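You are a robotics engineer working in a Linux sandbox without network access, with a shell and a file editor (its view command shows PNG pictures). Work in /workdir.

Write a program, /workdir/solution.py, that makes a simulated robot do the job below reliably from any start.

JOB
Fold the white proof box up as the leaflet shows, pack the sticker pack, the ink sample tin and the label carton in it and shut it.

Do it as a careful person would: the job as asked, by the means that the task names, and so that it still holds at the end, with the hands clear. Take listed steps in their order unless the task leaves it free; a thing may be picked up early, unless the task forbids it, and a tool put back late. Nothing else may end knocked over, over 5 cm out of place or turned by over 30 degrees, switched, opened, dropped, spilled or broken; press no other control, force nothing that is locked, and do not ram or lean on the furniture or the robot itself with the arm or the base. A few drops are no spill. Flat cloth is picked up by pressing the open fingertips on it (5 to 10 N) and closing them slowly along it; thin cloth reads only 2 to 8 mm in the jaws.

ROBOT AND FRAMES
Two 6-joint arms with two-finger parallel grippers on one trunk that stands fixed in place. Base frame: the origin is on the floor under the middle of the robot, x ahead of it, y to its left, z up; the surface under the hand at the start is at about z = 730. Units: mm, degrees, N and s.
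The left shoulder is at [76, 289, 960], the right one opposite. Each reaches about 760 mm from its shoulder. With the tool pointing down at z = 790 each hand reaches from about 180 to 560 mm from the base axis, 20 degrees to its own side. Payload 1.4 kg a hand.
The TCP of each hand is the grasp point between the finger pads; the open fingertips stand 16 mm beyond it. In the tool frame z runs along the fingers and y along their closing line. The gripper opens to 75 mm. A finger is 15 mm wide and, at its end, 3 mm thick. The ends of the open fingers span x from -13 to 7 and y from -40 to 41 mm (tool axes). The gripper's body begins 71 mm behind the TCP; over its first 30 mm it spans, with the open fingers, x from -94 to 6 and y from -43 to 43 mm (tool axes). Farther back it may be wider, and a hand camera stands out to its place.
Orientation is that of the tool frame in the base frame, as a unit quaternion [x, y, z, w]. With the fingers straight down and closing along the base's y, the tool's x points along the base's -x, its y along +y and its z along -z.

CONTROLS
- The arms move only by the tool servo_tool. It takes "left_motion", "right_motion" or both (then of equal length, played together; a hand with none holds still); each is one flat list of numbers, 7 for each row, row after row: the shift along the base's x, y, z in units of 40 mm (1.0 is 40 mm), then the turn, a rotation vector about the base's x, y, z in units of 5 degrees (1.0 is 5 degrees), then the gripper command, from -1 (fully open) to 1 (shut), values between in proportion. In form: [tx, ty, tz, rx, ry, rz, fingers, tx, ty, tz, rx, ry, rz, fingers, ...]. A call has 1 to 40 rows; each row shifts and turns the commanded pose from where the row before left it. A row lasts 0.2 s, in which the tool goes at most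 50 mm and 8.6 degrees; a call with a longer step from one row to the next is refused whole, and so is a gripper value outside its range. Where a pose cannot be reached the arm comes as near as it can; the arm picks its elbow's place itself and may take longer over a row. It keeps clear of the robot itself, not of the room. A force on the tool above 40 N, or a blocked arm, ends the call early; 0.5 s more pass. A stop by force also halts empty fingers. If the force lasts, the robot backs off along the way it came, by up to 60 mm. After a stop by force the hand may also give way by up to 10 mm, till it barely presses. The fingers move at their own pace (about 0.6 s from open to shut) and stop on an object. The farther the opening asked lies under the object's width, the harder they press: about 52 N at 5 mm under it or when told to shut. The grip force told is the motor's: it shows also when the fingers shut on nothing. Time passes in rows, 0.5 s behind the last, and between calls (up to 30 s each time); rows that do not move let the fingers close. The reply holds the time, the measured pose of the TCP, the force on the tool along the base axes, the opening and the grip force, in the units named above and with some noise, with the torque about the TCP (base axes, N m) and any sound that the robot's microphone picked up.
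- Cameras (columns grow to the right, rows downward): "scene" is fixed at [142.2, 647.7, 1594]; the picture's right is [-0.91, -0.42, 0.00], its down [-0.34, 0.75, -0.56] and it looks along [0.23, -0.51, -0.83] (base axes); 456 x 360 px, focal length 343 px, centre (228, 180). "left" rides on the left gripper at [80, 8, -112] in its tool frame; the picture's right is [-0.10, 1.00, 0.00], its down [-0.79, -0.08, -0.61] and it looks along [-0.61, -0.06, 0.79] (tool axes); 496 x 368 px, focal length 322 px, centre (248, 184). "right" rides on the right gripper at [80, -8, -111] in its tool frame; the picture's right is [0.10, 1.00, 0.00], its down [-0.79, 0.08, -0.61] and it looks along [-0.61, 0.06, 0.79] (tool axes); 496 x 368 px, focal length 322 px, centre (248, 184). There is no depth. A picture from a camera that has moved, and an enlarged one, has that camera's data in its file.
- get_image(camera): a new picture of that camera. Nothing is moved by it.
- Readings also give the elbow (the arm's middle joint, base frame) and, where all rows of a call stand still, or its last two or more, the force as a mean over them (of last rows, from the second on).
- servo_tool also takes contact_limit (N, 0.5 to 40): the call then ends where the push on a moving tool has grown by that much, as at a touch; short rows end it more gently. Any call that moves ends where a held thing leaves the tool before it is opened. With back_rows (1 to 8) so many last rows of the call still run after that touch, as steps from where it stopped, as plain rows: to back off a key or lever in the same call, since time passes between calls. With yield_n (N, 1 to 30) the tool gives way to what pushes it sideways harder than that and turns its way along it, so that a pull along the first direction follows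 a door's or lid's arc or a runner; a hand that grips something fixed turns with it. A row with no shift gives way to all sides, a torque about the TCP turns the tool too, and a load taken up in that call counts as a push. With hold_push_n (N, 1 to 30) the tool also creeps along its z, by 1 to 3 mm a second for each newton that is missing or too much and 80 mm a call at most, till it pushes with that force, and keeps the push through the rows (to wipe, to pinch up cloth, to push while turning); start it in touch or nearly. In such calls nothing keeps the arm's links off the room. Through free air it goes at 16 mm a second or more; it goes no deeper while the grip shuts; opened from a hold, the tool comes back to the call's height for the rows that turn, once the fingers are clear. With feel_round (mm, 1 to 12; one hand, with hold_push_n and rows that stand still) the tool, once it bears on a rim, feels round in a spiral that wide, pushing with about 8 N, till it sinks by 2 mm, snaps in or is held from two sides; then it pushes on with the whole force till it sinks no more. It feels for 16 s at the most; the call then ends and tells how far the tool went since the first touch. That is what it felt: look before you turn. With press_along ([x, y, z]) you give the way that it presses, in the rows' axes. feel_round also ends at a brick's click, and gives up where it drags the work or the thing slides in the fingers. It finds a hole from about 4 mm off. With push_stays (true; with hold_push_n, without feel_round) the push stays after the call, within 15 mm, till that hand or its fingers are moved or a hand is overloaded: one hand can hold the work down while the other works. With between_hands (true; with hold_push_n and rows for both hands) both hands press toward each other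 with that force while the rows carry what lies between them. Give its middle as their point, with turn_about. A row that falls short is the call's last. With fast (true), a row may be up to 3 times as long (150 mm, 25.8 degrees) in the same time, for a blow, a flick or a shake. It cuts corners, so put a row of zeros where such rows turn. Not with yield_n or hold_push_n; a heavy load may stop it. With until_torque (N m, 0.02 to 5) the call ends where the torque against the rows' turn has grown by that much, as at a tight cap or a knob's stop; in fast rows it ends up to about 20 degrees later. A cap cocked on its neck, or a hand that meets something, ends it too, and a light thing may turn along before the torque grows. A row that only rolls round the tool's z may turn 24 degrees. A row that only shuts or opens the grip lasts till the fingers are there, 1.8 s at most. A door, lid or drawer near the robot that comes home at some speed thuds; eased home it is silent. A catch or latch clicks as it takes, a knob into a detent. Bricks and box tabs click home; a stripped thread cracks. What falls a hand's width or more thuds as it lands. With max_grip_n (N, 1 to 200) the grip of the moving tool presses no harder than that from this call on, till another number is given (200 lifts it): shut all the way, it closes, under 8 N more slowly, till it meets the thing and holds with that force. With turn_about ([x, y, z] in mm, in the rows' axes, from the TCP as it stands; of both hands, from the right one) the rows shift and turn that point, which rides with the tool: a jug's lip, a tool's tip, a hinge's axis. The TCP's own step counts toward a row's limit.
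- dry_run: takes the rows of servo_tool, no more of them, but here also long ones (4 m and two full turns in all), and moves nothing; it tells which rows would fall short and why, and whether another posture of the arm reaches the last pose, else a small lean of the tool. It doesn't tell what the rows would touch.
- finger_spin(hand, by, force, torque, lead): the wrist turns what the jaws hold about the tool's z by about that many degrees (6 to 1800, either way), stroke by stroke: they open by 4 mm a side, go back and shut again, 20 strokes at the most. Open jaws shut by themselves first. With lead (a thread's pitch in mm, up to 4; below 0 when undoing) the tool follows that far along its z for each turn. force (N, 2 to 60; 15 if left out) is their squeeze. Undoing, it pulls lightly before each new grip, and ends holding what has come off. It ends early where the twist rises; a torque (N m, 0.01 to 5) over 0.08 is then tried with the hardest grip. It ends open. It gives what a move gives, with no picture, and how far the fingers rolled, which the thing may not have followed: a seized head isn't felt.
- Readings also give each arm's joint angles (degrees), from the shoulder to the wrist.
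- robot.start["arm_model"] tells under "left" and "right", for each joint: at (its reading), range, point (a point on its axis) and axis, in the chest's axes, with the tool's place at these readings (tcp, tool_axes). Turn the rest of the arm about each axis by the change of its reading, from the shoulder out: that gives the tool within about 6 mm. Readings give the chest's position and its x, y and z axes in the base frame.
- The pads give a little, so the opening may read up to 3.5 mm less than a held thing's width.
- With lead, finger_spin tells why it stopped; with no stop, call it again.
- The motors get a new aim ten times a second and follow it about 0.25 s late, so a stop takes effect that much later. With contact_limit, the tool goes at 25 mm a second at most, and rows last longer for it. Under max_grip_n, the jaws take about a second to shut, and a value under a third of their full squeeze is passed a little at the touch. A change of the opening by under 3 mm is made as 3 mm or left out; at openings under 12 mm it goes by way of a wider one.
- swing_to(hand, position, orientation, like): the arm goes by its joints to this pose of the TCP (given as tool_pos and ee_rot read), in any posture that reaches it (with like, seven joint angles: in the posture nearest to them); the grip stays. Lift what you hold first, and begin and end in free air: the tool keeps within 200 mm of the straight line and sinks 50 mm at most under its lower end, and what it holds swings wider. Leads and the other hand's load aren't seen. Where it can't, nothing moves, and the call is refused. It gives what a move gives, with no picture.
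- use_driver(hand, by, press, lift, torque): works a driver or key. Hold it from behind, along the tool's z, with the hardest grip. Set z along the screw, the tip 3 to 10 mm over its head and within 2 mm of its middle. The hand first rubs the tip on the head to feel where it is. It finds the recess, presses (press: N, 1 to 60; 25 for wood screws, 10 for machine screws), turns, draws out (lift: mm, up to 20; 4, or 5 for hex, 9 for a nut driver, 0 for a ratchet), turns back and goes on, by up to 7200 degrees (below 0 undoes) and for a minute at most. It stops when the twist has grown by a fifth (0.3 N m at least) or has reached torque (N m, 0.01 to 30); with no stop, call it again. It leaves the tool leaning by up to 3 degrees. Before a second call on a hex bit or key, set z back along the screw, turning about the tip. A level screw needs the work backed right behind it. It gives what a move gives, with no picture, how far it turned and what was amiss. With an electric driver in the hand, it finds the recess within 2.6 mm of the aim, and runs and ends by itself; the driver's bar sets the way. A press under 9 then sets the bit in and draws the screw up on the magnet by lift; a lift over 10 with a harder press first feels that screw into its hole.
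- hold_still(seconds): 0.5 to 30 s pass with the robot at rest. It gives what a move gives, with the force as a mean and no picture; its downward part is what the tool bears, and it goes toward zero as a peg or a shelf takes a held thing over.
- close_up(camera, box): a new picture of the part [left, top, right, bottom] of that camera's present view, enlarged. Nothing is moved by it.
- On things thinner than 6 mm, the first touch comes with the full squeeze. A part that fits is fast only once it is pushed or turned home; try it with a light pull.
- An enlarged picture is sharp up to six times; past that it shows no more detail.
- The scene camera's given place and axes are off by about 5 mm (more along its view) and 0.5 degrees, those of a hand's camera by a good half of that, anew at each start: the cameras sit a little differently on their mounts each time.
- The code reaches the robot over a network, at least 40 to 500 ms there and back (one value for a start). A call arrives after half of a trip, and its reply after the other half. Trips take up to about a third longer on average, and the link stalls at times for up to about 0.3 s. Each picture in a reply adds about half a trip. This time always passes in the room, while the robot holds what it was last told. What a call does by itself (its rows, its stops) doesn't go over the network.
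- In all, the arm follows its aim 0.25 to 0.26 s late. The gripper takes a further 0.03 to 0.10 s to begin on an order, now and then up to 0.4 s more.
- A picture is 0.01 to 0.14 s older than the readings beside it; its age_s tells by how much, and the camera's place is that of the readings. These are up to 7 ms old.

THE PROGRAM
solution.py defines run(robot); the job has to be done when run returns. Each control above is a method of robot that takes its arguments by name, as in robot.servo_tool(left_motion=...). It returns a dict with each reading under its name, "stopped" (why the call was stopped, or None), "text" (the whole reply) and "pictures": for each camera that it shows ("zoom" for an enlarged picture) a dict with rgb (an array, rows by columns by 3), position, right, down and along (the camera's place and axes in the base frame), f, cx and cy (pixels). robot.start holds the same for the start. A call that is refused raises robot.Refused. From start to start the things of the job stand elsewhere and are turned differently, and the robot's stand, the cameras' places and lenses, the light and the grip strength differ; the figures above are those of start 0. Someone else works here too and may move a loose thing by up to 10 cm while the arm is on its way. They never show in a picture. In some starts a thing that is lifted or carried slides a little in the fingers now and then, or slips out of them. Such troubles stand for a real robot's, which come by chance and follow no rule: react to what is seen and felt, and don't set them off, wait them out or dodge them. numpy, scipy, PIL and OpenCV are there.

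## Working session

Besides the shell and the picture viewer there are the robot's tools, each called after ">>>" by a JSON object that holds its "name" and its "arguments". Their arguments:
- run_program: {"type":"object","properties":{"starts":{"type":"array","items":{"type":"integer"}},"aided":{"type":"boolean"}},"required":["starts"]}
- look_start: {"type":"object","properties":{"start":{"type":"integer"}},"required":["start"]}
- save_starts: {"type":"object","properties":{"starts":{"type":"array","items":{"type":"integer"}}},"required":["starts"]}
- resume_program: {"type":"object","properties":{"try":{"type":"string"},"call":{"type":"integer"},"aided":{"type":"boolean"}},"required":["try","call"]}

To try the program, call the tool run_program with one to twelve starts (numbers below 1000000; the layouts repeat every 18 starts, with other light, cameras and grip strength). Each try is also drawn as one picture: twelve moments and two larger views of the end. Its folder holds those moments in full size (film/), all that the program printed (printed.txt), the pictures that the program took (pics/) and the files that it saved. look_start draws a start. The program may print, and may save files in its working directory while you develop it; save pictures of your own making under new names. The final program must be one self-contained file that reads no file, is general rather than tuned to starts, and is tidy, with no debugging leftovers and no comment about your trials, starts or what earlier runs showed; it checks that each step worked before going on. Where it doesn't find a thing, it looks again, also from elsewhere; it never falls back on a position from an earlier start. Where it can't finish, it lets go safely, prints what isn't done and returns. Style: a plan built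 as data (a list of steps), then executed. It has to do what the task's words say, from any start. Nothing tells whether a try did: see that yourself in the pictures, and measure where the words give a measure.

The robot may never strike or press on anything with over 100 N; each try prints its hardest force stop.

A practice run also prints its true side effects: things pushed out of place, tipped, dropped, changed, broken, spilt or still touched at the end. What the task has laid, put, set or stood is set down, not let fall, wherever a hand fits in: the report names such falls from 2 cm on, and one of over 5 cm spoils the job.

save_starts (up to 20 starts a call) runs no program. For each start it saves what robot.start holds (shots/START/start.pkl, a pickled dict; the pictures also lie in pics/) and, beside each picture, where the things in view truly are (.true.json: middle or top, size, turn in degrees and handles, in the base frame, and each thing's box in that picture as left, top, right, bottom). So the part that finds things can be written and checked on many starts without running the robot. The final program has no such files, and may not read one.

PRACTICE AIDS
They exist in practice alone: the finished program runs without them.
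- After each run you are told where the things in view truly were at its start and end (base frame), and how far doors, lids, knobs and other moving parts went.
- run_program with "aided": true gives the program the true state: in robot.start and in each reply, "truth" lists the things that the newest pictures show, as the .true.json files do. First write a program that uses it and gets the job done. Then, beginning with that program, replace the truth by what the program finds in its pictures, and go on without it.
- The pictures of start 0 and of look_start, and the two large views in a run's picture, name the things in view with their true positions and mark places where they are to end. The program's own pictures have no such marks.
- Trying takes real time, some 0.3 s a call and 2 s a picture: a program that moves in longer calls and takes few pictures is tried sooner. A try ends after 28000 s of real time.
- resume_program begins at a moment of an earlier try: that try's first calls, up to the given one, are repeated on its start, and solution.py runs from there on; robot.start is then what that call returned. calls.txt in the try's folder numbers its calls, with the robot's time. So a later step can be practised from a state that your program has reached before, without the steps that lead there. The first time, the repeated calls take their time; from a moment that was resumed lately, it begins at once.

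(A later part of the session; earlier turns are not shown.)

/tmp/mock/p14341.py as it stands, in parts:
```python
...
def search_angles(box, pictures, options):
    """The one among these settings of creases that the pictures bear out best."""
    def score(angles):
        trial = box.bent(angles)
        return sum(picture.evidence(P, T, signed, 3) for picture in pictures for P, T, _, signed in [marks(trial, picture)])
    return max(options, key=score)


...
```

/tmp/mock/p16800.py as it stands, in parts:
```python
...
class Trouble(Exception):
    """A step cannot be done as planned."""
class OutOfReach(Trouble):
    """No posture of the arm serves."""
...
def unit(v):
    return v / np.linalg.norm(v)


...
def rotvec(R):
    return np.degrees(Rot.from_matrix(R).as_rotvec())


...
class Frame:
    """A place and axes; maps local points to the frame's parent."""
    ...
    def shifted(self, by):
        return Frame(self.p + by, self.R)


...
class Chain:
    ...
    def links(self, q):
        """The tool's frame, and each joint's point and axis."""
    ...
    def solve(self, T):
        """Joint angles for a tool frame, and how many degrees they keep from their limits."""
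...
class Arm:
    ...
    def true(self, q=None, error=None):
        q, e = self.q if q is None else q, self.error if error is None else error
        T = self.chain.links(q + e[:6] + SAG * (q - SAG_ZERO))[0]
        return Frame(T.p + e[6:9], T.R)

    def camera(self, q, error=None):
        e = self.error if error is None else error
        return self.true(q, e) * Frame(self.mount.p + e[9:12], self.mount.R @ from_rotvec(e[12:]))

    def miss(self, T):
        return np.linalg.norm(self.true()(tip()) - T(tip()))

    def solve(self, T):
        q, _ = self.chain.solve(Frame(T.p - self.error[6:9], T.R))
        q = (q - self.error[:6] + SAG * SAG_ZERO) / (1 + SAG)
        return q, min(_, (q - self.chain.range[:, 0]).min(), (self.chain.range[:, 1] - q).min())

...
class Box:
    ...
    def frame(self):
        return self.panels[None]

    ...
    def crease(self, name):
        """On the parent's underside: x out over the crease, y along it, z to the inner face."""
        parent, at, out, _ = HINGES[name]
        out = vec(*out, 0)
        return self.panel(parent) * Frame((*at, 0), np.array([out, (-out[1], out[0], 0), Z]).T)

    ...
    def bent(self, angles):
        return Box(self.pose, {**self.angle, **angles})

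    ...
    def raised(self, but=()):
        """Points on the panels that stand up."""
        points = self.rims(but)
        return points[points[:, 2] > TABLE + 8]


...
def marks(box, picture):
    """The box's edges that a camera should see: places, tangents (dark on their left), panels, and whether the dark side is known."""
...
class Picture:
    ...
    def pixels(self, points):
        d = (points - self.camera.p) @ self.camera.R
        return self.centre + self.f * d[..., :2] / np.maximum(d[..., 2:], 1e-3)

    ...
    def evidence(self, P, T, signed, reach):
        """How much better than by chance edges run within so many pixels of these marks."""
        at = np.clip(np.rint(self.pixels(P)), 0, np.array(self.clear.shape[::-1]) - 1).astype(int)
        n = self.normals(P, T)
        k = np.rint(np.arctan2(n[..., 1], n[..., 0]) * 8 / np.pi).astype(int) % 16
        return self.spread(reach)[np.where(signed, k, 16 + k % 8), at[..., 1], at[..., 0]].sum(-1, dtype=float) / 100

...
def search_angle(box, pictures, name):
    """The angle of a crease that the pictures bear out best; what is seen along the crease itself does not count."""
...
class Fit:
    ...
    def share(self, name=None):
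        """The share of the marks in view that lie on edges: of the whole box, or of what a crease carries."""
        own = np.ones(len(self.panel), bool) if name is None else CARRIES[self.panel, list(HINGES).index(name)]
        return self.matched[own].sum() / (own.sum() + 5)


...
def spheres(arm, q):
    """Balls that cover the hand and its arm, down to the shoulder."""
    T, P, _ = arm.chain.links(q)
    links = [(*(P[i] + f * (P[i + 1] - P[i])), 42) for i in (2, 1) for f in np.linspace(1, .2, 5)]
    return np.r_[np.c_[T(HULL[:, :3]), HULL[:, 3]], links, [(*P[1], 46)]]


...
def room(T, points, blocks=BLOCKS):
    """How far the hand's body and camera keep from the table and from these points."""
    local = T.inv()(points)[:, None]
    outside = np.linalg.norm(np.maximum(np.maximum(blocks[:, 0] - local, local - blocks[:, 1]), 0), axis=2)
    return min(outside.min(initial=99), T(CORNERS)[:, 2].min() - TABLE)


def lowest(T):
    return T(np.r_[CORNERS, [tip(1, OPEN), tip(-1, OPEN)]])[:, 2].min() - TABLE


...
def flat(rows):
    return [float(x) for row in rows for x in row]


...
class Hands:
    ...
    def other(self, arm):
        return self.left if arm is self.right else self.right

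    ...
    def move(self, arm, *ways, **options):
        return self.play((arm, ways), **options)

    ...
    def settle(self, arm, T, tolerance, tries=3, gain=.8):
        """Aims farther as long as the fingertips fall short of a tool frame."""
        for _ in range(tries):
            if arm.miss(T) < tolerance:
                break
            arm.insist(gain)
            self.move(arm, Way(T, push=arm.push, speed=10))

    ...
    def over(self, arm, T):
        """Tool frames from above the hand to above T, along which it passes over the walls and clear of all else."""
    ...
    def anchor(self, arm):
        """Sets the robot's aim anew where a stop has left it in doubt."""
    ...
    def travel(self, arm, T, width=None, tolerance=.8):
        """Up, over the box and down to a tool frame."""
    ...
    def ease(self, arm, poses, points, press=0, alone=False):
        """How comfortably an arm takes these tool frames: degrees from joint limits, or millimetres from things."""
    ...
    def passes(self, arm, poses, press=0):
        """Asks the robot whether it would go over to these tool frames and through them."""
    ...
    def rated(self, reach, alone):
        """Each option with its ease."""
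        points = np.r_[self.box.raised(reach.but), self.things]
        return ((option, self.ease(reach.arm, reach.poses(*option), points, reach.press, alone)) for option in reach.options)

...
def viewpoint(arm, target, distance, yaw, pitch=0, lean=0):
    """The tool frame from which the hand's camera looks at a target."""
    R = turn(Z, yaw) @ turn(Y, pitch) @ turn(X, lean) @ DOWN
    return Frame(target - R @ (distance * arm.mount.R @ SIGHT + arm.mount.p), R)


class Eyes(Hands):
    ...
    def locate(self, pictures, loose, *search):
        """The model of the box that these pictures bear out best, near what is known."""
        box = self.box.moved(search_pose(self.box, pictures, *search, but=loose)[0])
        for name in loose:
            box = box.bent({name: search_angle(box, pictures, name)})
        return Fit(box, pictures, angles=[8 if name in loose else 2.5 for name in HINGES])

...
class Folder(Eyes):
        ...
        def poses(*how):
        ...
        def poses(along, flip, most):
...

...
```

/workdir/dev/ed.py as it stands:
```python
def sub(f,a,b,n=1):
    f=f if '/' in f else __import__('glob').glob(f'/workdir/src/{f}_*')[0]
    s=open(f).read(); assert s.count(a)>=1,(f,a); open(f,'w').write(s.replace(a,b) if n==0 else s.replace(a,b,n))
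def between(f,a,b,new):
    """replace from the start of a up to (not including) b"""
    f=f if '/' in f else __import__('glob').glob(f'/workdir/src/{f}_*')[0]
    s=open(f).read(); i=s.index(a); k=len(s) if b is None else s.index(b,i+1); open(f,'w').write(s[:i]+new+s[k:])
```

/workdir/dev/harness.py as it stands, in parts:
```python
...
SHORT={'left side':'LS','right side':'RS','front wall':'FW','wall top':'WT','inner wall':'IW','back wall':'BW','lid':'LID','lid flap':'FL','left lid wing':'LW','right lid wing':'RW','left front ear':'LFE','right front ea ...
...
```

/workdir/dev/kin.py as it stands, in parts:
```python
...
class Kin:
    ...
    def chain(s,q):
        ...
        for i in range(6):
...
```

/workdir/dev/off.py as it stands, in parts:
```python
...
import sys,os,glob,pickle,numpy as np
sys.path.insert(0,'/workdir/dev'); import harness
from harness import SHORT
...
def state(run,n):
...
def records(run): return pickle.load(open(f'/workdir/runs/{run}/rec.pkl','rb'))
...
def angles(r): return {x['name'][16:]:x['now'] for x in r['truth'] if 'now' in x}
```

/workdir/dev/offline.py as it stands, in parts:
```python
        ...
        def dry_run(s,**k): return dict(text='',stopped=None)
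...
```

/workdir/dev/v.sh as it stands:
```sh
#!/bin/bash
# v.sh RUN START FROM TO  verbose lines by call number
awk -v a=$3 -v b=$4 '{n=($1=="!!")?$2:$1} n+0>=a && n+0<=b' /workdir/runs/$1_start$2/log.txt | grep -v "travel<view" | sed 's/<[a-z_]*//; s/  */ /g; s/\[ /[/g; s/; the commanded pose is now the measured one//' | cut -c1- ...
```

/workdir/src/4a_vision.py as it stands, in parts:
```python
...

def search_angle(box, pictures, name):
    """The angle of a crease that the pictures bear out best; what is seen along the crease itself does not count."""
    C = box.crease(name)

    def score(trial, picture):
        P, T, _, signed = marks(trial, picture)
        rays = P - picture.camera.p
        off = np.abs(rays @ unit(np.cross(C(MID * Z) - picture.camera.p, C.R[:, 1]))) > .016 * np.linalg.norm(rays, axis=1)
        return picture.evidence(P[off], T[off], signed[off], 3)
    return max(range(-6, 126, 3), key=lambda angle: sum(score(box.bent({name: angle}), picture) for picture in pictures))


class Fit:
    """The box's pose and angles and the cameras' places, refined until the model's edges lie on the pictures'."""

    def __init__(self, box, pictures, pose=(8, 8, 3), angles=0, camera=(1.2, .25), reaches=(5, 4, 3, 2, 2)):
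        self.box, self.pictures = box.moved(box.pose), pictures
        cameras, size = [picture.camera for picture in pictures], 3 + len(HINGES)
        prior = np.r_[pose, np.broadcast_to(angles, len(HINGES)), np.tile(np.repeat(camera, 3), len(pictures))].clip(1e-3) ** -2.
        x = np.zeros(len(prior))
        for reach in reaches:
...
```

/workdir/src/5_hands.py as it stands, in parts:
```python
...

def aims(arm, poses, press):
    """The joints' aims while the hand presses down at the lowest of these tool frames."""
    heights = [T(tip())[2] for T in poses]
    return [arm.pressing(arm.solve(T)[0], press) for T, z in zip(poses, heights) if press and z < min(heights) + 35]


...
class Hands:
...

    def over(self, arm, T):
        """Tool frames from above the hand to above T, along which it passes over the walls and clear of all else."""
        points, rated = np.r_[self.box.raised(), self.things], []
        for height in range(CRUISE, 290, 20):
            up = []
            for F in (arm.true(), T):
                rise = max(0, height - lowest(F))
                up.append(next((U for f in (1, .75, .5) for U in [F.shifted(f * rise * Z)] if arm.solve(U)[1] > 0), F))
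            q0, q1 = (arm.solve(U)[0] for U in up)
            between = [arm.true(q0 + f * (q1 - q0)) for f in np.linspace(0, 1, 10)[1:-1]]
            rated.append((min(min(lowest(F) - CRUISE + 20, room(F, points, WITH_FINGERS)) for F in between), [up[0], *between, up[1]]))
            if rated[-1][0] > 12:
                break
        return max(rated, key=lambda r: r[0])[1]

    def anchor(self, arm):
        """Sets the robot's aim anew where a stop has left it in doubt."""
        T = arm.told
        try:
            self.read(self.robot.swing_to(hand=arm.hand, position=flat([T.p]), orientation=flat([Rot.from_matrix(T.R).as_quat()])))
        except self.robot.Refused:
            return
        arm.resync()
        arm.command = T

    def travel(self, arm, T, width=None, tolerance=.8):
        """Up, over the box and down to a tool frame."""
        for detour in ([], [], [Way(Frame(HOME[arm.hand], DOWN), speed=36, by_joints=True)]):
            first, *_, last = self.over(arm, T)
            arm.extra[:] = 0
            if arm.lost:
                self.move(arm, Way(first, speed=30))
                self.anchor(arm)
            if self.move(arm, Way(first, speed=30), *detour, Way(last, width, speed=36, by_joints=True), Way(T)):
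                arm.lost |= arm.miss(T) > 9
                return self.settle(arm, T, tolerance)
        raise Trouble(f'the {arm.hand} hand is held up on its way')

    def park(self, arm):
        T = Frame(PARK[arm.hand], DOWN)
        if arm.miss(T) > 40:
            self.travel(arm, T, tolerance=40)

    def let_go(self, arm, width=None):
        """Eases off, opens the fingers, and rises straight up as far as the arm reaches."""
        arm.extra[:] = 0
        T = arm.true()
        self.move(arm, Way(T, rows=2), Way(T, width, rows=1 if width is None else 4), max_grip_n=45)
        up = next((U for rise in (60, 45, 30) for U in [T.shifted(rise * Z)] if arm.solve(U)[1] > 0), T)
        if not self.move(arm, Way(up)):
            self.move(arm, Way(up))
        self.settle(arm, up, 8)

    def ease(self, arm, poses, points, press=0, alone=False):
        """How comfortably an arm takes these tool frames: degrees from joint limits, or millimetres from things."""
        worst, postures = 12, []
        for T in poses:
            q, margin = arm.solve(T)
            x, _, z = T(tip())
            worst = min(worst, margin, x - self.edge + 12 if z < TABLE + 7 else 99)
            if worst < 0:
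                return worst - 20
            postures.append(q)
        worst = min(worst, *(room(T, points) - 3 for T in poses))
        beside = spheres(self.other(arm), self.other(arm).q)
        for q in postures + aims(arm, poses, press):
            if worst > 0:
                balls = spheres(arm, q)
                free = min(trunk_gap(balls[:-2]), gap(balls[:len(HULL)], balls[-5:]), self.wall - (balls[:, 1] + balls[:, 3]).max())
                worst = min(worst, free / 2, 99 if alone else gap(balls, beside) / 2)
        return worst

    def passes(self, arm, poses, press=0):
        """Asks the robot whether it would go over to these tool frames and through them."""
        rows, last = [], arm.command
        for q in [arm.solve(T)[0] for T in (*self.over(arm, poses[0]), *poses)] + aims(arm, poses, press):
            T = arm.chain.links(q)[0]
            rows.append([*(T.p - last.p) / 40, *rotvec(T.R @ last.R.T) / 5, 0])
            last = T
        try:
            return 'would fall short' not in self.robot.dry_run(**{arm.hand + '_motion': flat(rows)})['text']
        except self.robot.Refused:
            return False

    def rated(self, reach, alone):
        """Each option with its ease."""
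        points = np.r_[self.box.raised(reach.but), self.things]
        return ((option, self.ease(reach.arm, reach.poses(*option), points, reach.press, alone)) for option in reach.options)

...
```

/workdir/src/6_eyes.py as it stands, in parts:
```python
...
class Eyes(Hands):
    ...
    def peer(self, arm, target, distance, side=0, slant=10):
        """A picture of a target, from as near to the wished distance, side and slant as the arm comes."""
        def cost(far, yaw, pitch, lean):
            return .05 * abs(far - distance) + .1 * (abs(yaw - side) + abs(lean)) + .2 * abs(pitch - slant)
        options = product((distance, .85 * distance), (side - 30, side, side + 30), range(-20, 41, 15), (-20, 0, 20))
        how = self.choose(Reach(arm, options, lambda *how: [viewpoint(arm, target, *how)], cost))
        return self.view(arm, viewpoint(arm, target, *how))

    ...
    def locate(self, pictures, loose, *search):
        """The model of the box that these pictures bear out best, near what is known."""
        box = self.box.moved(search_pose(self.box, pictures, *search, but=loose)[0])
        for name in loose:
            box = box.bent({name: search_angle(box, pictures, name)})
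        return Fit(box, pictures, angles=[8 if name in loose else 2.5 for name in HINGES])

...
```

```bash
cd /workdir; cat > /tmp/e4.py <<'EOF'
import sys; sys.path.insert(0,'/workdir/dev')
from ed import *
between('5',"    def over(self, arm, T):","    def anchor(",'''    def over(self, arm, T):
        """Tool frames from above the hand to above T, between which the joints take it clear of all things and of the other arm."""
        points, beside = np.r_[self.box.raised(), self.things], spheres(self.other(arm), self.other(arm).q)

        def clearance(q):
            F = arm.true(q)
            return min(lowest(F) - CRUISE + 20, room(F, points, WITH_FINGERS), gap(spheres(arm, q), beside))
        for height, lift in sorted(product(range(CRUISE, 200, 40), range(0, 33, 8)), key=lambda way: way[0] + 6 * way[1]):
            q0, q1 = (arm.solve(risen(arm, F, height - lowest(F)))[0] for F in (arm.true(), T))
            stops = [q0, q0 - lift * SHOULDER, q1 - lift * SHOULDER, q1] if lift else [q0, q1]
            ends = [(q, clearance(q)) for q in (q0, q1)]
            path = [q for a, b in zip(stops, stops[1:]) for q in np.linspace(a, b, 2 + int(np.abs(b - a).max() / 4))]
            if all(clearance(q) > min(12, *(free + np.linalg.norm(q - end) - 2 for end, free in ends)) for q in path):
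                return [arm.true(q) for q in stops]
        raise OutOfReach(f'the {arm.hand} hand finds no free way')

''')
between('5',"    def travel(self","    def ease(",'''    def travel(self, arm, T, width=None, tolerance=.8):
        """Up, over the box and down to a tool frame."""
        for _ in range(3):
            first, *stops = self.over(arm, T)
            arm.extra[:] = 0
            if arm.lost:
                self.move(arm, Way(first, speed=30))
                self.anchor(arm)
            if self.move(arm, Way(first, speed=30), *(Way(F, width, speed=36, by_joints=True) for F in stops), Way(T)):
                arm.lost |= arm.miss(T) > 9
                return self.settle(arm, T, tolerance)
        raise Trouble(f'the {arm.hand} hand is held up on its way')

    def park(self, arm):
        points = np.r_[self.box.raised(), self.things]
        T = max((Frame(place, DOWN) for place in PARK[arm.hand]), key=lambda T: min(40, room(T, points, WITH_FINGERS)))
        if arm.miss(T) > 40:
            self.travel(arm, T, tolerance=40)

    def let_go(self, arm, width=None):
        """Eases off, opens the fingers, and rises straight up."""
        arm.extra[:] = 0
        T = arm.true()
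        self.move(arm, Way(T, rows=2), Way(T, width, rows=1 if width is None else 4), max_grip_n=45)
        up = risen(arm, T, 66)
        if not self.move(arm, Way(up)):
            self.move(arm, Way(up))
        self.settle(arm, up, 8)

''')
between('5',"    def passes(self","    def rated(",'''    def passes(self, arm, poses, press=0):
        """Asks the robot whether it would go over to these tool frames and through them."""
        try:
            stops = [arm.solve(T)[0] for T in self.over(arm, poses[0])]
            path = [q for a, b in zip(stops, stops[1:]) for q in np.linspace(a, b, 2 + int(np.abs(b - a).max() / 25))[1:]]
            rows, last = [], arm.command
            for q in stops[:1] + path + [arm.solve(T)[0] for T in poses] + aims(arm, poses, press):
                T = arm.chain.links(q)[0]
                rows.append([*(T.p - last.p) / 40, *rotvec(T.R @ last.R.T) / 5, 0])
                last = T
            return 'would fall short' not in self.robot.dry_run(**{arm.hand + '_motion': flat(rows)})['text']
        except (OutOfReach, self.robot.Refused):
            return False

''')
between('5',"PARK = ","HULL","""SHOULDER = np.eye(6)[1]
PARK = {'left': [(290, 480, 900), (230, 520, 900), (150, 530, 900)], 'right': [(300, -330, 930)]}
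""")
sub('5',"def aims(arm",'''def risen(arm, T, by):
    """A tool frame, raised by so much or as far as the arm reaches."""
    return next((U for rise in np.arange(by, 0, -12) for U in [T.shifted(rise * Z)] if arm.solve(U)[1] > 1), T)


def aims(arm''')
sub('6',"""        options = product((distance, .85 * distance), (side - 30, side, side + 30), range(-20, 41, 15), (-20, 0, 20))
""","""        points = np.r_[self.box.raised(), self.things]
        options = [how for how in product((distance, .85 * distance, 1.2 * distance), (side - 30, side, side + 30), range(-20, 41, 15), (-20, 0, 20))
                   if room(viewpoint(arm, target, *how), points, WITH_FINGERS) > 25]
""")
# two-angle search
between('4a',"def search_angle(","class Fit:",'''def search_angles(box, pictures, names):
    """The angles of one crease, or of two in a row, that the pictures bear out best; what is seen along the first does not count."""
    C = box.crease(names[0])

    def score(angles, reach):
        total, trial = 0, box.bent(dict(zip(names, angles)))
        for picture in pictures:
            P, T, _, signed = marks(trial, picture)
            rays = P - picture.camera.p
            off = np.abs(rays @ unit(np.cross(C(MID * Z) - picture.camera.p, C.R[:, 1]))) > .016 * np.linalg.norm(rays, axis=1)
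            total += picture.evidence(P[off], T[off], signed[off], reach)
        return total
    grid = list(product(range(-6, 126, 3)))
    if len(names) > 1:
        rough = sorted(product(range(0, 91, 9), range(-4, 124, 6)), key=lambda angles: -score(angles, 11))[:4]
        grid = {(a + i, b + k - i) for a, b in rough for i, k in product((-6, -3, 0, 3, 6), (-4, -2, 0, 2, 4))}
    return dict(zip(names, max(grid, key=lambda angles: score(angles, 3))))


''')
sub('6',"""        for name in loose:
            box = box.bent({name: search_angle(box, pictures, name)})
""","""        pairs = [pair for pair in PAIRS if set(pair) <= set(loose)]
        for names in pairs + [(name,) for name in loose if name not in chain(*pairs)]:
            box = box.bent(search_angles(box, pictures, names))
""")
sub('6',"SIGHT = ","PAIRS = [('back wall', 'lid'), ('front wall', 'inner wall')]      # creases whose angles are told only together\nSIGHT = ")
EOF
python3 /tmp/e4.py; cat > /tmp/t.py <<'EOF'
import sys,time; sys.path.insert(0,'/workdir/dev')
from off import *
j=state('086_start13',1343); rec=records('086_start13')
for ids in ([47,48],[49,50],[51,52],[53,54],[55,56],[59,60],[63,64],[66,67],[70,71],[73,74],[77,78]):
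    pics=[picture(j,rec[i]) for i in ids]; A={}
    for i in range(ids[0]-2,ids[1]+3): A.update(angles(rec[i]))
    for i in ids: A.update(angles(rec[i]))
    j.box=P.Box(rec[ids[0]]['pose'],{**rec[ids[0]]['angle'],'back wall':20,'lid':40,'lid flap':65}); t=time.time()
    f=j.locate(pics,('back wall','lid'),21,7.2,3)
    print(ids,f.box.pose,'s%.2f'%f.share(),*['%s %.0f(%.0f) %.2f'%(SHORT[k],f.box.angle[k],A[k],f.share(k)) for k in('back wall','lid','lid flap')],'%.1fs'%(time.time()-t))
EOF
python3 /tmp/t.py
```

```text
[47, 48] [359.3 121.4  -0.1] s0.85 BW 3(9) 0.81 LID 10(5) 0.81 FL 64(65) 0.80 2.4s
[49, 50] [359.1 121.5   0.2] s0.66 BW 29(9) 0.43 LID 17(5) 0.43 FL 65(73) 0.52 2.6s
[51, 52] [359.2 121.   -0.1] s0.73 BW 30(40) 0.57 LID 19(5) 0.58 FL 63(65) 0.64 2.6s
[53, 54] [364.3 118.4  -0.1] s0.83 BW 36(40) 0.81 LID 11(5) 0.84 FL 65(65) 0.78 2.6s
[55, 56] [359.  121.   -0.1] s0.70 BW 31(38) 0.51 LID 16(5) 0.51 FL 66(73) 0.54 2.6s
[59, 60] [358.9 119.6   0.1] s0.74 BW 37(41) 0.61 LID 11(5) 0.64 FL 63(66) 0.56 2.6s
[63, 64] [361.7 116.    0.1] s0.75 BW 41(40) 0.55 LID 0(5) 0.57 FL 65(65) 0.00 2.7s
[66, 67] [353.8  83.1  -0.3] s0.66 BW 29(39) 0.39 LID 20(5) 0.39 FL 65(79) 0.41 2.6s
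[70, 71] [356.1  77.9  -0. ] s0.73 BW 16(39) 0.44 LID 39(5) 0.45 FL 65(65) 0.00 2.7s
[73, 74] [358.5  44.4  -0.2] s0.61 BW 32(39) 0.34 LID 17(4) 0.33 FL 65(65) 0.22 2.5s
[77, 78] [359.3  44.7   0.1] s0.57 BW 30(39) 0.32 LID 19(4) 0.30 FL 66(64) 0.25 2.4s
```

```bash
cd /workdir; cat >> dev/off.py <<'EOF'
def overlay(box,pic,camera=None,k=1.5):
    import cv2
    old=pic.camera
    if camera is not None: pic.camera=camera
    im=cv2.resize(np.ascontiguousarray(pic.rgb[:,:,::-1]),None,fx=k,fy=k,interpolation=cv2.INTER_CUBIC)
    Q,T,panel,signed=P.marks(box,pic)
    for p in pic.pixels(Q): cv2.circle(im,tuple(np.int32(np.clip((p+.5)*k,-99,9999))),1,(0,0,255),-1)
    pic.camera=old; return im
def sheet(ims,c=2):
    import cv2
    while len(ims)%c: ims.append(ims[0]*0)
    cv2.imwrite('/tmp/p.png',np.vstack([np.hstack(ims[i:i+c]) for i in range(0,len(ims),c)]))
EOF
cat > /tmp/t.py <<'EOF'
import sys,time; sys.path.insert(0,'/workdir/dev')
from off import *
j=state('086_start13',1343); rec=records('086_start13'); ims=[]
print(j.gauge)
for i in (51,52,53,54):
    pic=picture(j,rec[i]); A={}
    for k in (63,64,65,i): A.update(angles(rec[k]))
    box=P.Box((360,121,0),{**rec[i]['angle'],**A})
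    ims.append(overlay(box,pic))
    f=P.Fit(box,[pic],pose=(0,0,0),camera=(15,3),reaches=(9,7,5,4,3,2,2)); D=pic.camera.inv()*f.cameras[0]; print(i,f.share(),f.share('lid'),f.cameras[0].p-pic.camera.p,P.rotvec(D.R),pic.q)
sheet(ims)
EOF
python3 /tmp/t.py
```

```text
[-9.7 -1.7 -0.1]
51 0.6755926074337405 0.28267816204762514 [-0.5  3.1  0.4] [-0.5 -0.5 -0.4] [-0.1 23.2 92.8 72.9 89.   0.3]
52 0.4623627204025091 0.24049771789379162 [0.1 2.2 0.5] [ 0.7 -0.1 -0.4] [-39.5  28.2 102.9  73.6  52.6  30. ]
53 0.8454842779207019 0.8308959410533113 [-6.2  8.3  0.8] [-1.   0.3 -0.3] [ 22.3 -12.7 114.8  71.5 110.3 -39.8]
54 0.8240523136251194 0.8214285714285714 [-4.2  7.   4.5] [ 0.9  0.1 -0.4] [ -2.1 -32.8 120.7  70.4  79.1  92. ]
```

View /tmp/p.png

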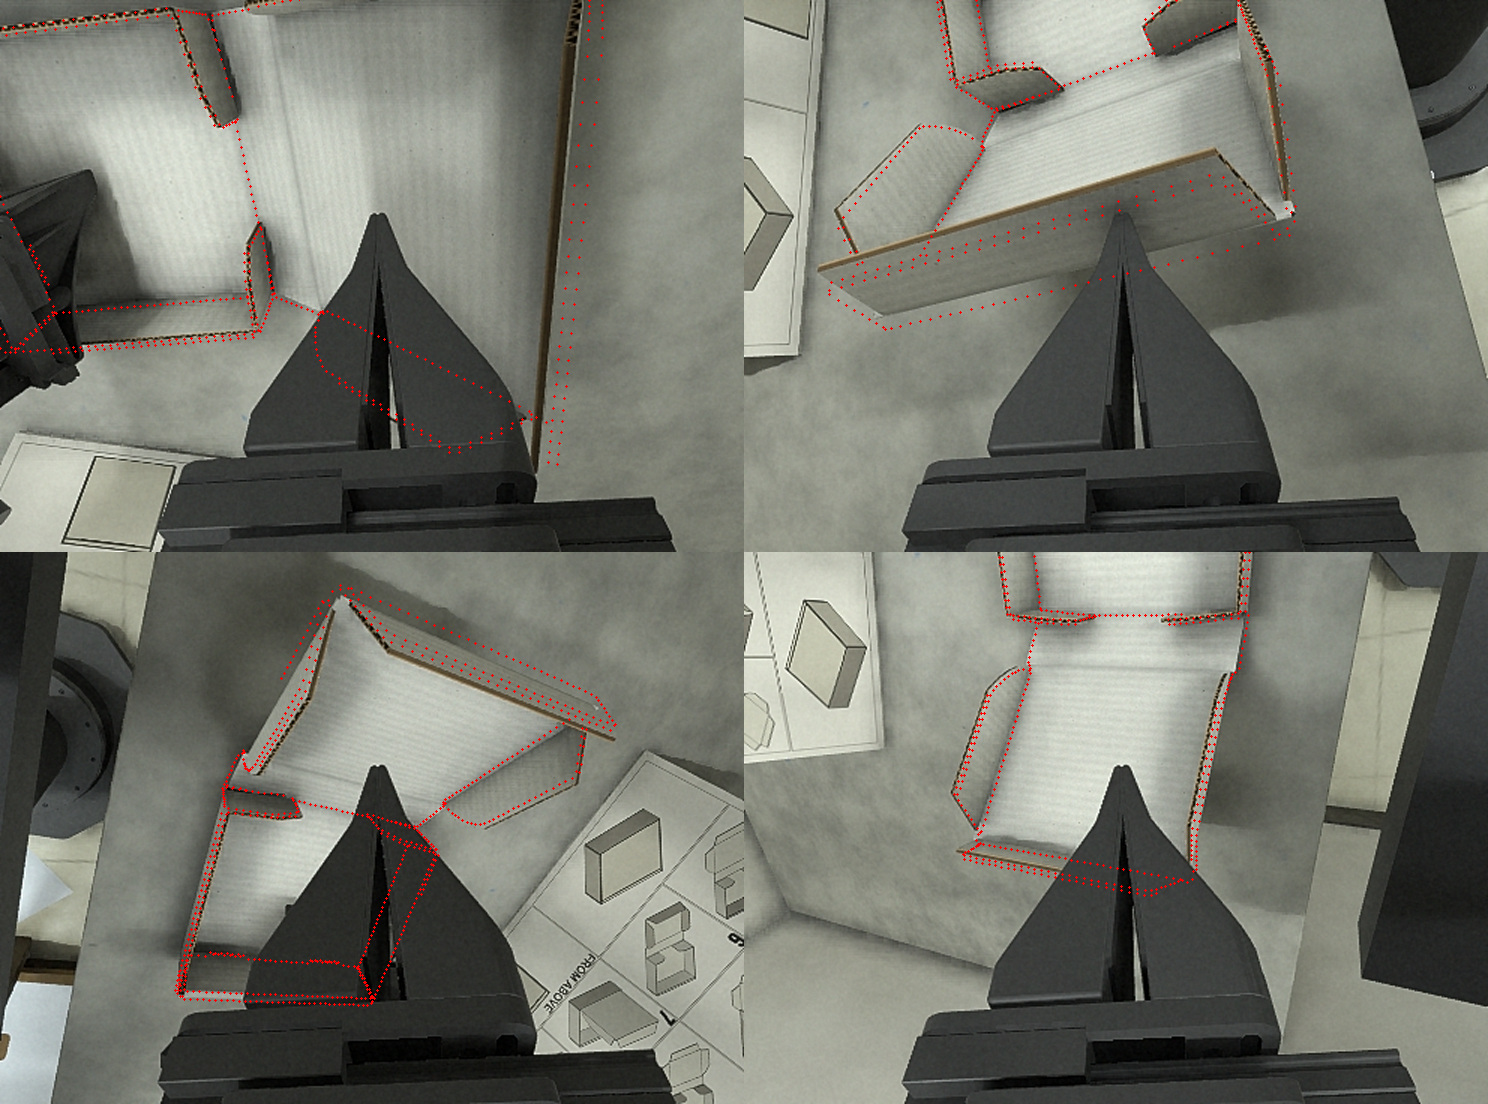

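```bash
cd /workdir; dev/v.sh 086 13 892 952 | cut -c1-150 | grep -v "^ T"
```

```text
 892 roll_front r [-41.4 -82.8 57.5] miss [-1.4 -5.1 1.7] w 52.2 F [-0. 1. 9.] dq [-0.3 -0.5 0.2 1.3 -0.4 -0. ]
 893 settle r [-41.5 -81.7 56.4] miss [-1.5 -4. 0.7] w 52.2 F [-1. -1. 10.] dq [-0.2 -0.1 -0.3 1.5 -0.3 -0. ]
 895 roll_front r [-40. -83.5 53.6] miss [0. -5.9 7. ] w 49.0 F [1. 3. 12.] dq [-0.3 -0.8 -0.4 2.2 -0.2 -0.4]
 896 settle r [-40.4 -82. 50.7] miss [-0.5 -4.4 4.1] w 48.6 F [0. 3. 13.] dq [-0. -0.5 -0.2 1.5 0.3 -0.3]
 897 settle r [-40.5 -81.4 48.4] miss [-0.6 -3.8 1.8] w 48.6 F [-1. 2. 14.] dq [-0. -0.3 -0. 1. 0.2 -0.3]
 899 roll_front r [-40.3 -82.5 45.2] miss [-0.3 -2.4 7.8] w 44.5 F [-0. 8. 13.] dq [-0.3 -1. -0.1 1.3 -0.6 -0.1]
 !! 900 settle stopped in row 1 (right hand): the arm was blocked (hand on something outside)
 901 settle l [0.2 50.6 -1.9] miss [0.1 5.6 -7.2] w 0.0 F [-2. -3. 19.] dq [-0.1 -0.1 0.3 -1.6 2.1 0.1]
 901 settle r [-41.6 -76.9 27.8] miss [-1.4 -1.7 -0.3] w 44.5 F [-0. 0. 0.] dq [0.1 0. 0. 0.5 0.1 0. ]
 902 settle r [-41.2 -77.9 30.4] miss [-1.2 2.2 -7. ] w 44.8 F [4. 9. -2.] dq [0. 0.5 0.7 -1.6 -0.6 0.4]
 903 settle r [-41. -78.2 32.3] miss [-1. 1.9 -5. ] w 44.8 F [2. 5. -5.] dq [0. 0.4 0.4 -1.1 -0.5 0.3]
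 904 settle r [-41. -78.3 33.1] miss [-1. 1.8 -4.2] w 44.8 F [2. 4. -6.] dq [0. 0.3 0.4 -1. -0.5 0.3]
 !! 906 roll_front stopped in row 4 (right hand): the held thing left the tool
 907 roll_front l [-0.4 48. -2.4] miss [-0.5 3. -7.7] w 0.0 F [1. -2. 21.] dq [0.3 0. 0.2 -1.3 2.3 0.6]
 907 roll_front r [-41.8 -86.8 22. ] miss [-1.6 -3.6 -0.2] w 34.6 F [-1. 1. -1.] dq [0.1 0. 0. 0.9 0.3 0. ]
 908 settle r [-42.2 -87.3 25.6] miss [-2.3 -5.2 -4.1] w 34.6 F [0. 1. -1.] dq [0. 0.4 0. 0.9 0.1 -0.1]
 909 settle r [-41.8 -87.3 27.7] miss [-1.9 -5.1 -2. ] w 34.6 F [-0. -1. -2.] dq [0. 0.3 -0.3 1.3 0.2 -0.2]
 910 settle r [-41.8 -87.2 28.9] miss [-1.9 -5.1 -0.8] w 34.6 F [-1. 0. -0.] dq [0. 0.2 -0.4 1.5 0.2 -0.2]
 911 settle r [-40.8 -87.3 29.8] miss [-0.9 -5.1 0. ] w 34.6 F [0. 5. -1.] dq [-0.1 -0.1 0. 1.1 0.2 -0.3]
 912 settle r [-41.2 -86.7 31.5] miss [-1.2 -4.6 1.7] w 34.6 F [2. 7. -0.] dq [0. -0.4 0.2 1. 0.3 -0.3]
 914 roll_front r [-42.2 -94.2 24.7] miss [-2.3 -11.1 0.7] w 24.3 F [1. 7. 6.] dq [-0.1 -0.7 1.1 1.5 0.4 -0.7]
 915 settle r [-42.4 -94.6 23.8] miss [-2.5 -11.4 -0.2] w 24.3 F [-2. 0. 4.] dq [-0.1 -0.4 0.7 1.9 0.4 -0.6]
 916 settle r [-42.2 -94.1 23.8] miss [-2.3 -11. -0.1] w 24.3 F [-2. 3. 5.] dq [-0.1 -0.4 0.7 1.8 0.4 -0.5]
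 917 settle r [-42.1 -93.8 23. ] miss [-2.1 -10.6 -0.9] w 24.0 F [-4. -1. 4.] dq [-0.1 -0.1 0.3 2. 0.4 -0.5]
 918 settle r [-41.5 -92.4 22.7] miss [-1.6 -9.2 -1.3] w 24.0 F [-3. 2. 4.] dq [-0.1 0.3 -0.4 2.3 0.4 -0.2]
 919 settle r [-41.1 -91.3 21.9] miss [-1.1 -8.2 -2.1] w 24.3 F [1. 6. 4.] dq [-0.1 0.3 -0.2 1.8 0.4 -0.1]
 921 roll_front r [-42.1 -91.6 21.6] miss [-2.1 -8.5 6.9] w 16.0 F [-2. -6. 7.] dq [0.1 -0.4 -1.1 3.6 0.7 -0.1]
 922 settle r [-42.4 -91.7 21.1] miss [-2.4 -8.6 6.4] w 15.7 F [-4. -7. 9.] dq [0.1 -0.4 -1. 3.5 0.6 -0.3]
 923 settle r [-41.8 -91.1 19.5] miss [-1.8 -8. 4.8] w 16.0 F [-2. -3. 11.] dq [-0. -0.7 0. 2.2 0.4 -0.6]
 924 settle r [-42.5 -90.4 19.1] miss [-2.5 -7.4 4.4] w 16.3 F [-4. -14. 11.] dq [0.1 -0.6 -0.1 2.2 0.4 -0.5]
 925 settle r [-42. -90.7 17.9] miss [-2. -7.7 3.1] w 16.3 F [-1. -5. 12.] dq [-0. -0.5 0. 2. 0.3 -0.5]
 926 settle r [-41.3 -90. 16.7] miss [-1.4 -7. 2. ] w 16.3 F [-3. -4. 10.] dq [-0. -0.5 0.3 1.4 0.4 -0.5]
 928 roll_front r [-40.7 -97.6 17.5] miss [0.6 -7.6 0.8] w 9.0 F [0. 1. -2.] dq [-0.2 -0.1 0. 1.5 0.6 -0.3]
 930 let_go l [0.3 45.9 1. ] miss [1. -2. 3.7] w 0.0 F [2. 0. 6.] dq [0.1 -0.4 0.2 0.1 -0.7 -0. ]
 931 let_go l [-1.3 51.9 47.6] miss [-0.6 4. -9.7] w 0.0 F [-0. -0. -2.] dq [-0. 0.7 0.1 -1.4 1.7 -0.1]
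 932 settle l [-1.6 50.3 53.5] miss [-1. 2.4 -3.8] w 0.0 F [1. 1. -2.] dq [0.1 -0. 0.1 -0.5 1.4 -0.1]
 934 travel l [-0.4 55.6 65.3] miss [1.2 5.3 -6.9] w 0.0 F [1. 1. -0.] dq [-0. -0.1 0.5 -1.9 1.9 -0. ]
 936 travel l [67.8 -83.8 82.6] miss [-0.2 -3.2 -2.5] w 0.0 F [-5. -0. 1.] dq [0.4 0.1 0.4 -0.7 -0.1 -0.1]
 937 settle l [67.5 -81.4 84.5] miss [-0.5 -0.7 -0.5] w 0.0 F [3. -1. 1.] dq [0.1 0.2 -0.2 0.2 -0.1 -0.1]
 940 track l [67.4 -77.1 61.8] miss [-0.6 3.5 -2.2] w 0.0 F [4. 0. 0.] dq [-0.4 0.4 -0.1 0.3 0. -0.4]
 941 settle l [67.5 -79.5 62.6] miss [-0.6 1.1 -1.5] w 0.0 F [5. 0. -1.] dq [-0.1 -0.2 0.8 -0.5 0. 0.3]
 942 settle l [67.4 -81.9 63.8] miss [-0.6 -1.3 -0.3] w 0.0 F [-4. 0. -1.] dq [0.2 -0.2 0.5 -0.3 0. 0.3]
 943 settle l [67.4 -81.9 63.8] miss [-0.6 -1.3 -0.3] w 0.0 F [1. 0. -1.] dq [0.2 -0.2 0.5 -0.3 0. 0.3]
 944 press_top l [69.2 -82.9 62.7] miss [1.2 -2.3 6.6] w 0.0 F [-2. -0. 1.] dq [0.3 -0.8 -0.2 0.3 0. 0.3]
 945 press_top l [66.4 -76.3 47.1] miss [-1.6 4.3 -5.9] w 0.0 F [0. -1. 14.] dq [0.1 1. -1.1 1. 1.7 0.1]
 946 press_top r [-40.2 -87.9 15.7] miss [-2. -9. -1.] w 9.0 F [0. 2. 6.] dq [-0.1 -0. 0.2 1.7 0.4 -0.2]
 948 press_top l [64.8 -75.6 43.7] miss [-3.2 5. -9.3] w 0.0 F [1. 0. 23.] dq [0.1 1.3 -0.9 0.9 1.9 0. ]
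 !! 949 press_top heard: click, click
 949 press_top r [-42.8 -92.7 6.7] miss [-4.5 -13.8 -10. ] w 12.2 F [-1. -1. 1.] dq [-0.1 0.8 0.8 1.4 0.3 -0.7]
 951 let_go l [66.5 -78.8 47.4] miss [1.1 -3.1 4.6] w 0.0 F [0. -0. 1.] dq [0.2 -0.5 0. -0. -0.5 0.1]
 952 let_go l [63.5 -77.1 100.9] miss [-1.8 -1.5 -1.9] w 0.0 F [-1. 0. -2.] dq [0.1 0.2 0.2 0.1 -0.3 0.1]
```

```bash
cd /workdir; for r in 052 060 070 073; do grep -o "WT=[0-9]* IW=[0-9]*" runs/${r}_start13/log.txt | uniq -c | tail -3; done; tail -25 runs/073_start13/log.txt | cut -c1-190
```

```text
      5 WT=90 IW=89
  pic10  [377. 129.  -4.] z 731.0 tilt 0 BW=87 LID=83
    79 102 fore 3.3 [-1.2 65.3 50.8] w 0.0 sq 0.0 F [ 1.1  4.7 12.7] lead 23
      right [ -0.  -71.1  52.6] [ -0.7 -71.4  50.9] w 0.0 sq 8.1 F [-3.9 -6.1  2.3] lead 24
  pic11  [377. 129.  -4.] z 731.0 tilt 0 LID=86
    off fore 2.7 [-1.2 64.1 47.5] w 0.0 sq 0.0 F [-0.6  1.2 11.8] lead 26
      right [   0. -105.   70.] [  -0.3 -105.9   70.2] w 0.0 sq 7.9 F [ 1.3  2.6 -2.2] lead 5
  pic12  [377. 129.  -4.] z 731.0 tilt 0 BW=89 LID=93 FL=86
== call 557 
   dry every row is in reach
   choose 12 right (90, -10)
    75 [  0.1 -54.3  75.9] w 0.0 sq 8.5 F [-1.1 -1.   0.8] lead 8
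  pic13  [377. 129.  -4.] z 731.0 tilt 0 
    62 [ -0.5 -54.9  62.7] w 0.0 sq 7.8 F [ 0.4 -0.3  1.6] lead 8
  pic14  [377. 129.  -4.] z 731.0 tilt 0 
    53 [ -0.1 -55.8  52.9] w 0.0 sq 8.4 F [-0.8 -1.2  0.9] lead 7
  pic15  [377. 129.  -4.] z 731.0 tilt 0 
    8 N [ -3.2 -61.5  42.6] w 0.0 sq 7.8 F [-1.7 -3.8  6.9] lead 34
  pic16  [377. 129.  -4.] z 731.0 tilt 0 
    14 N [ -3.1 -61.4  42. ] w 0.0 sq 8.1 F [ 2.8  1.7 13.2] lead 60
  pic17  [377. 129.  -4.] z 731.0 tilt 0 
== call 569 
  pic18  [377. 129.  -4.] z 731.0 tilt 0 
  pic19  [377. 129.  -4.] z 732.0 tilt 0 BW=88 LID=95 FL=85
  pic20  [377. 129.  -4.] z 732.0 tilt 0 
  pic21  [377. 129.  -4.] z 732.0 tilt 0 
```

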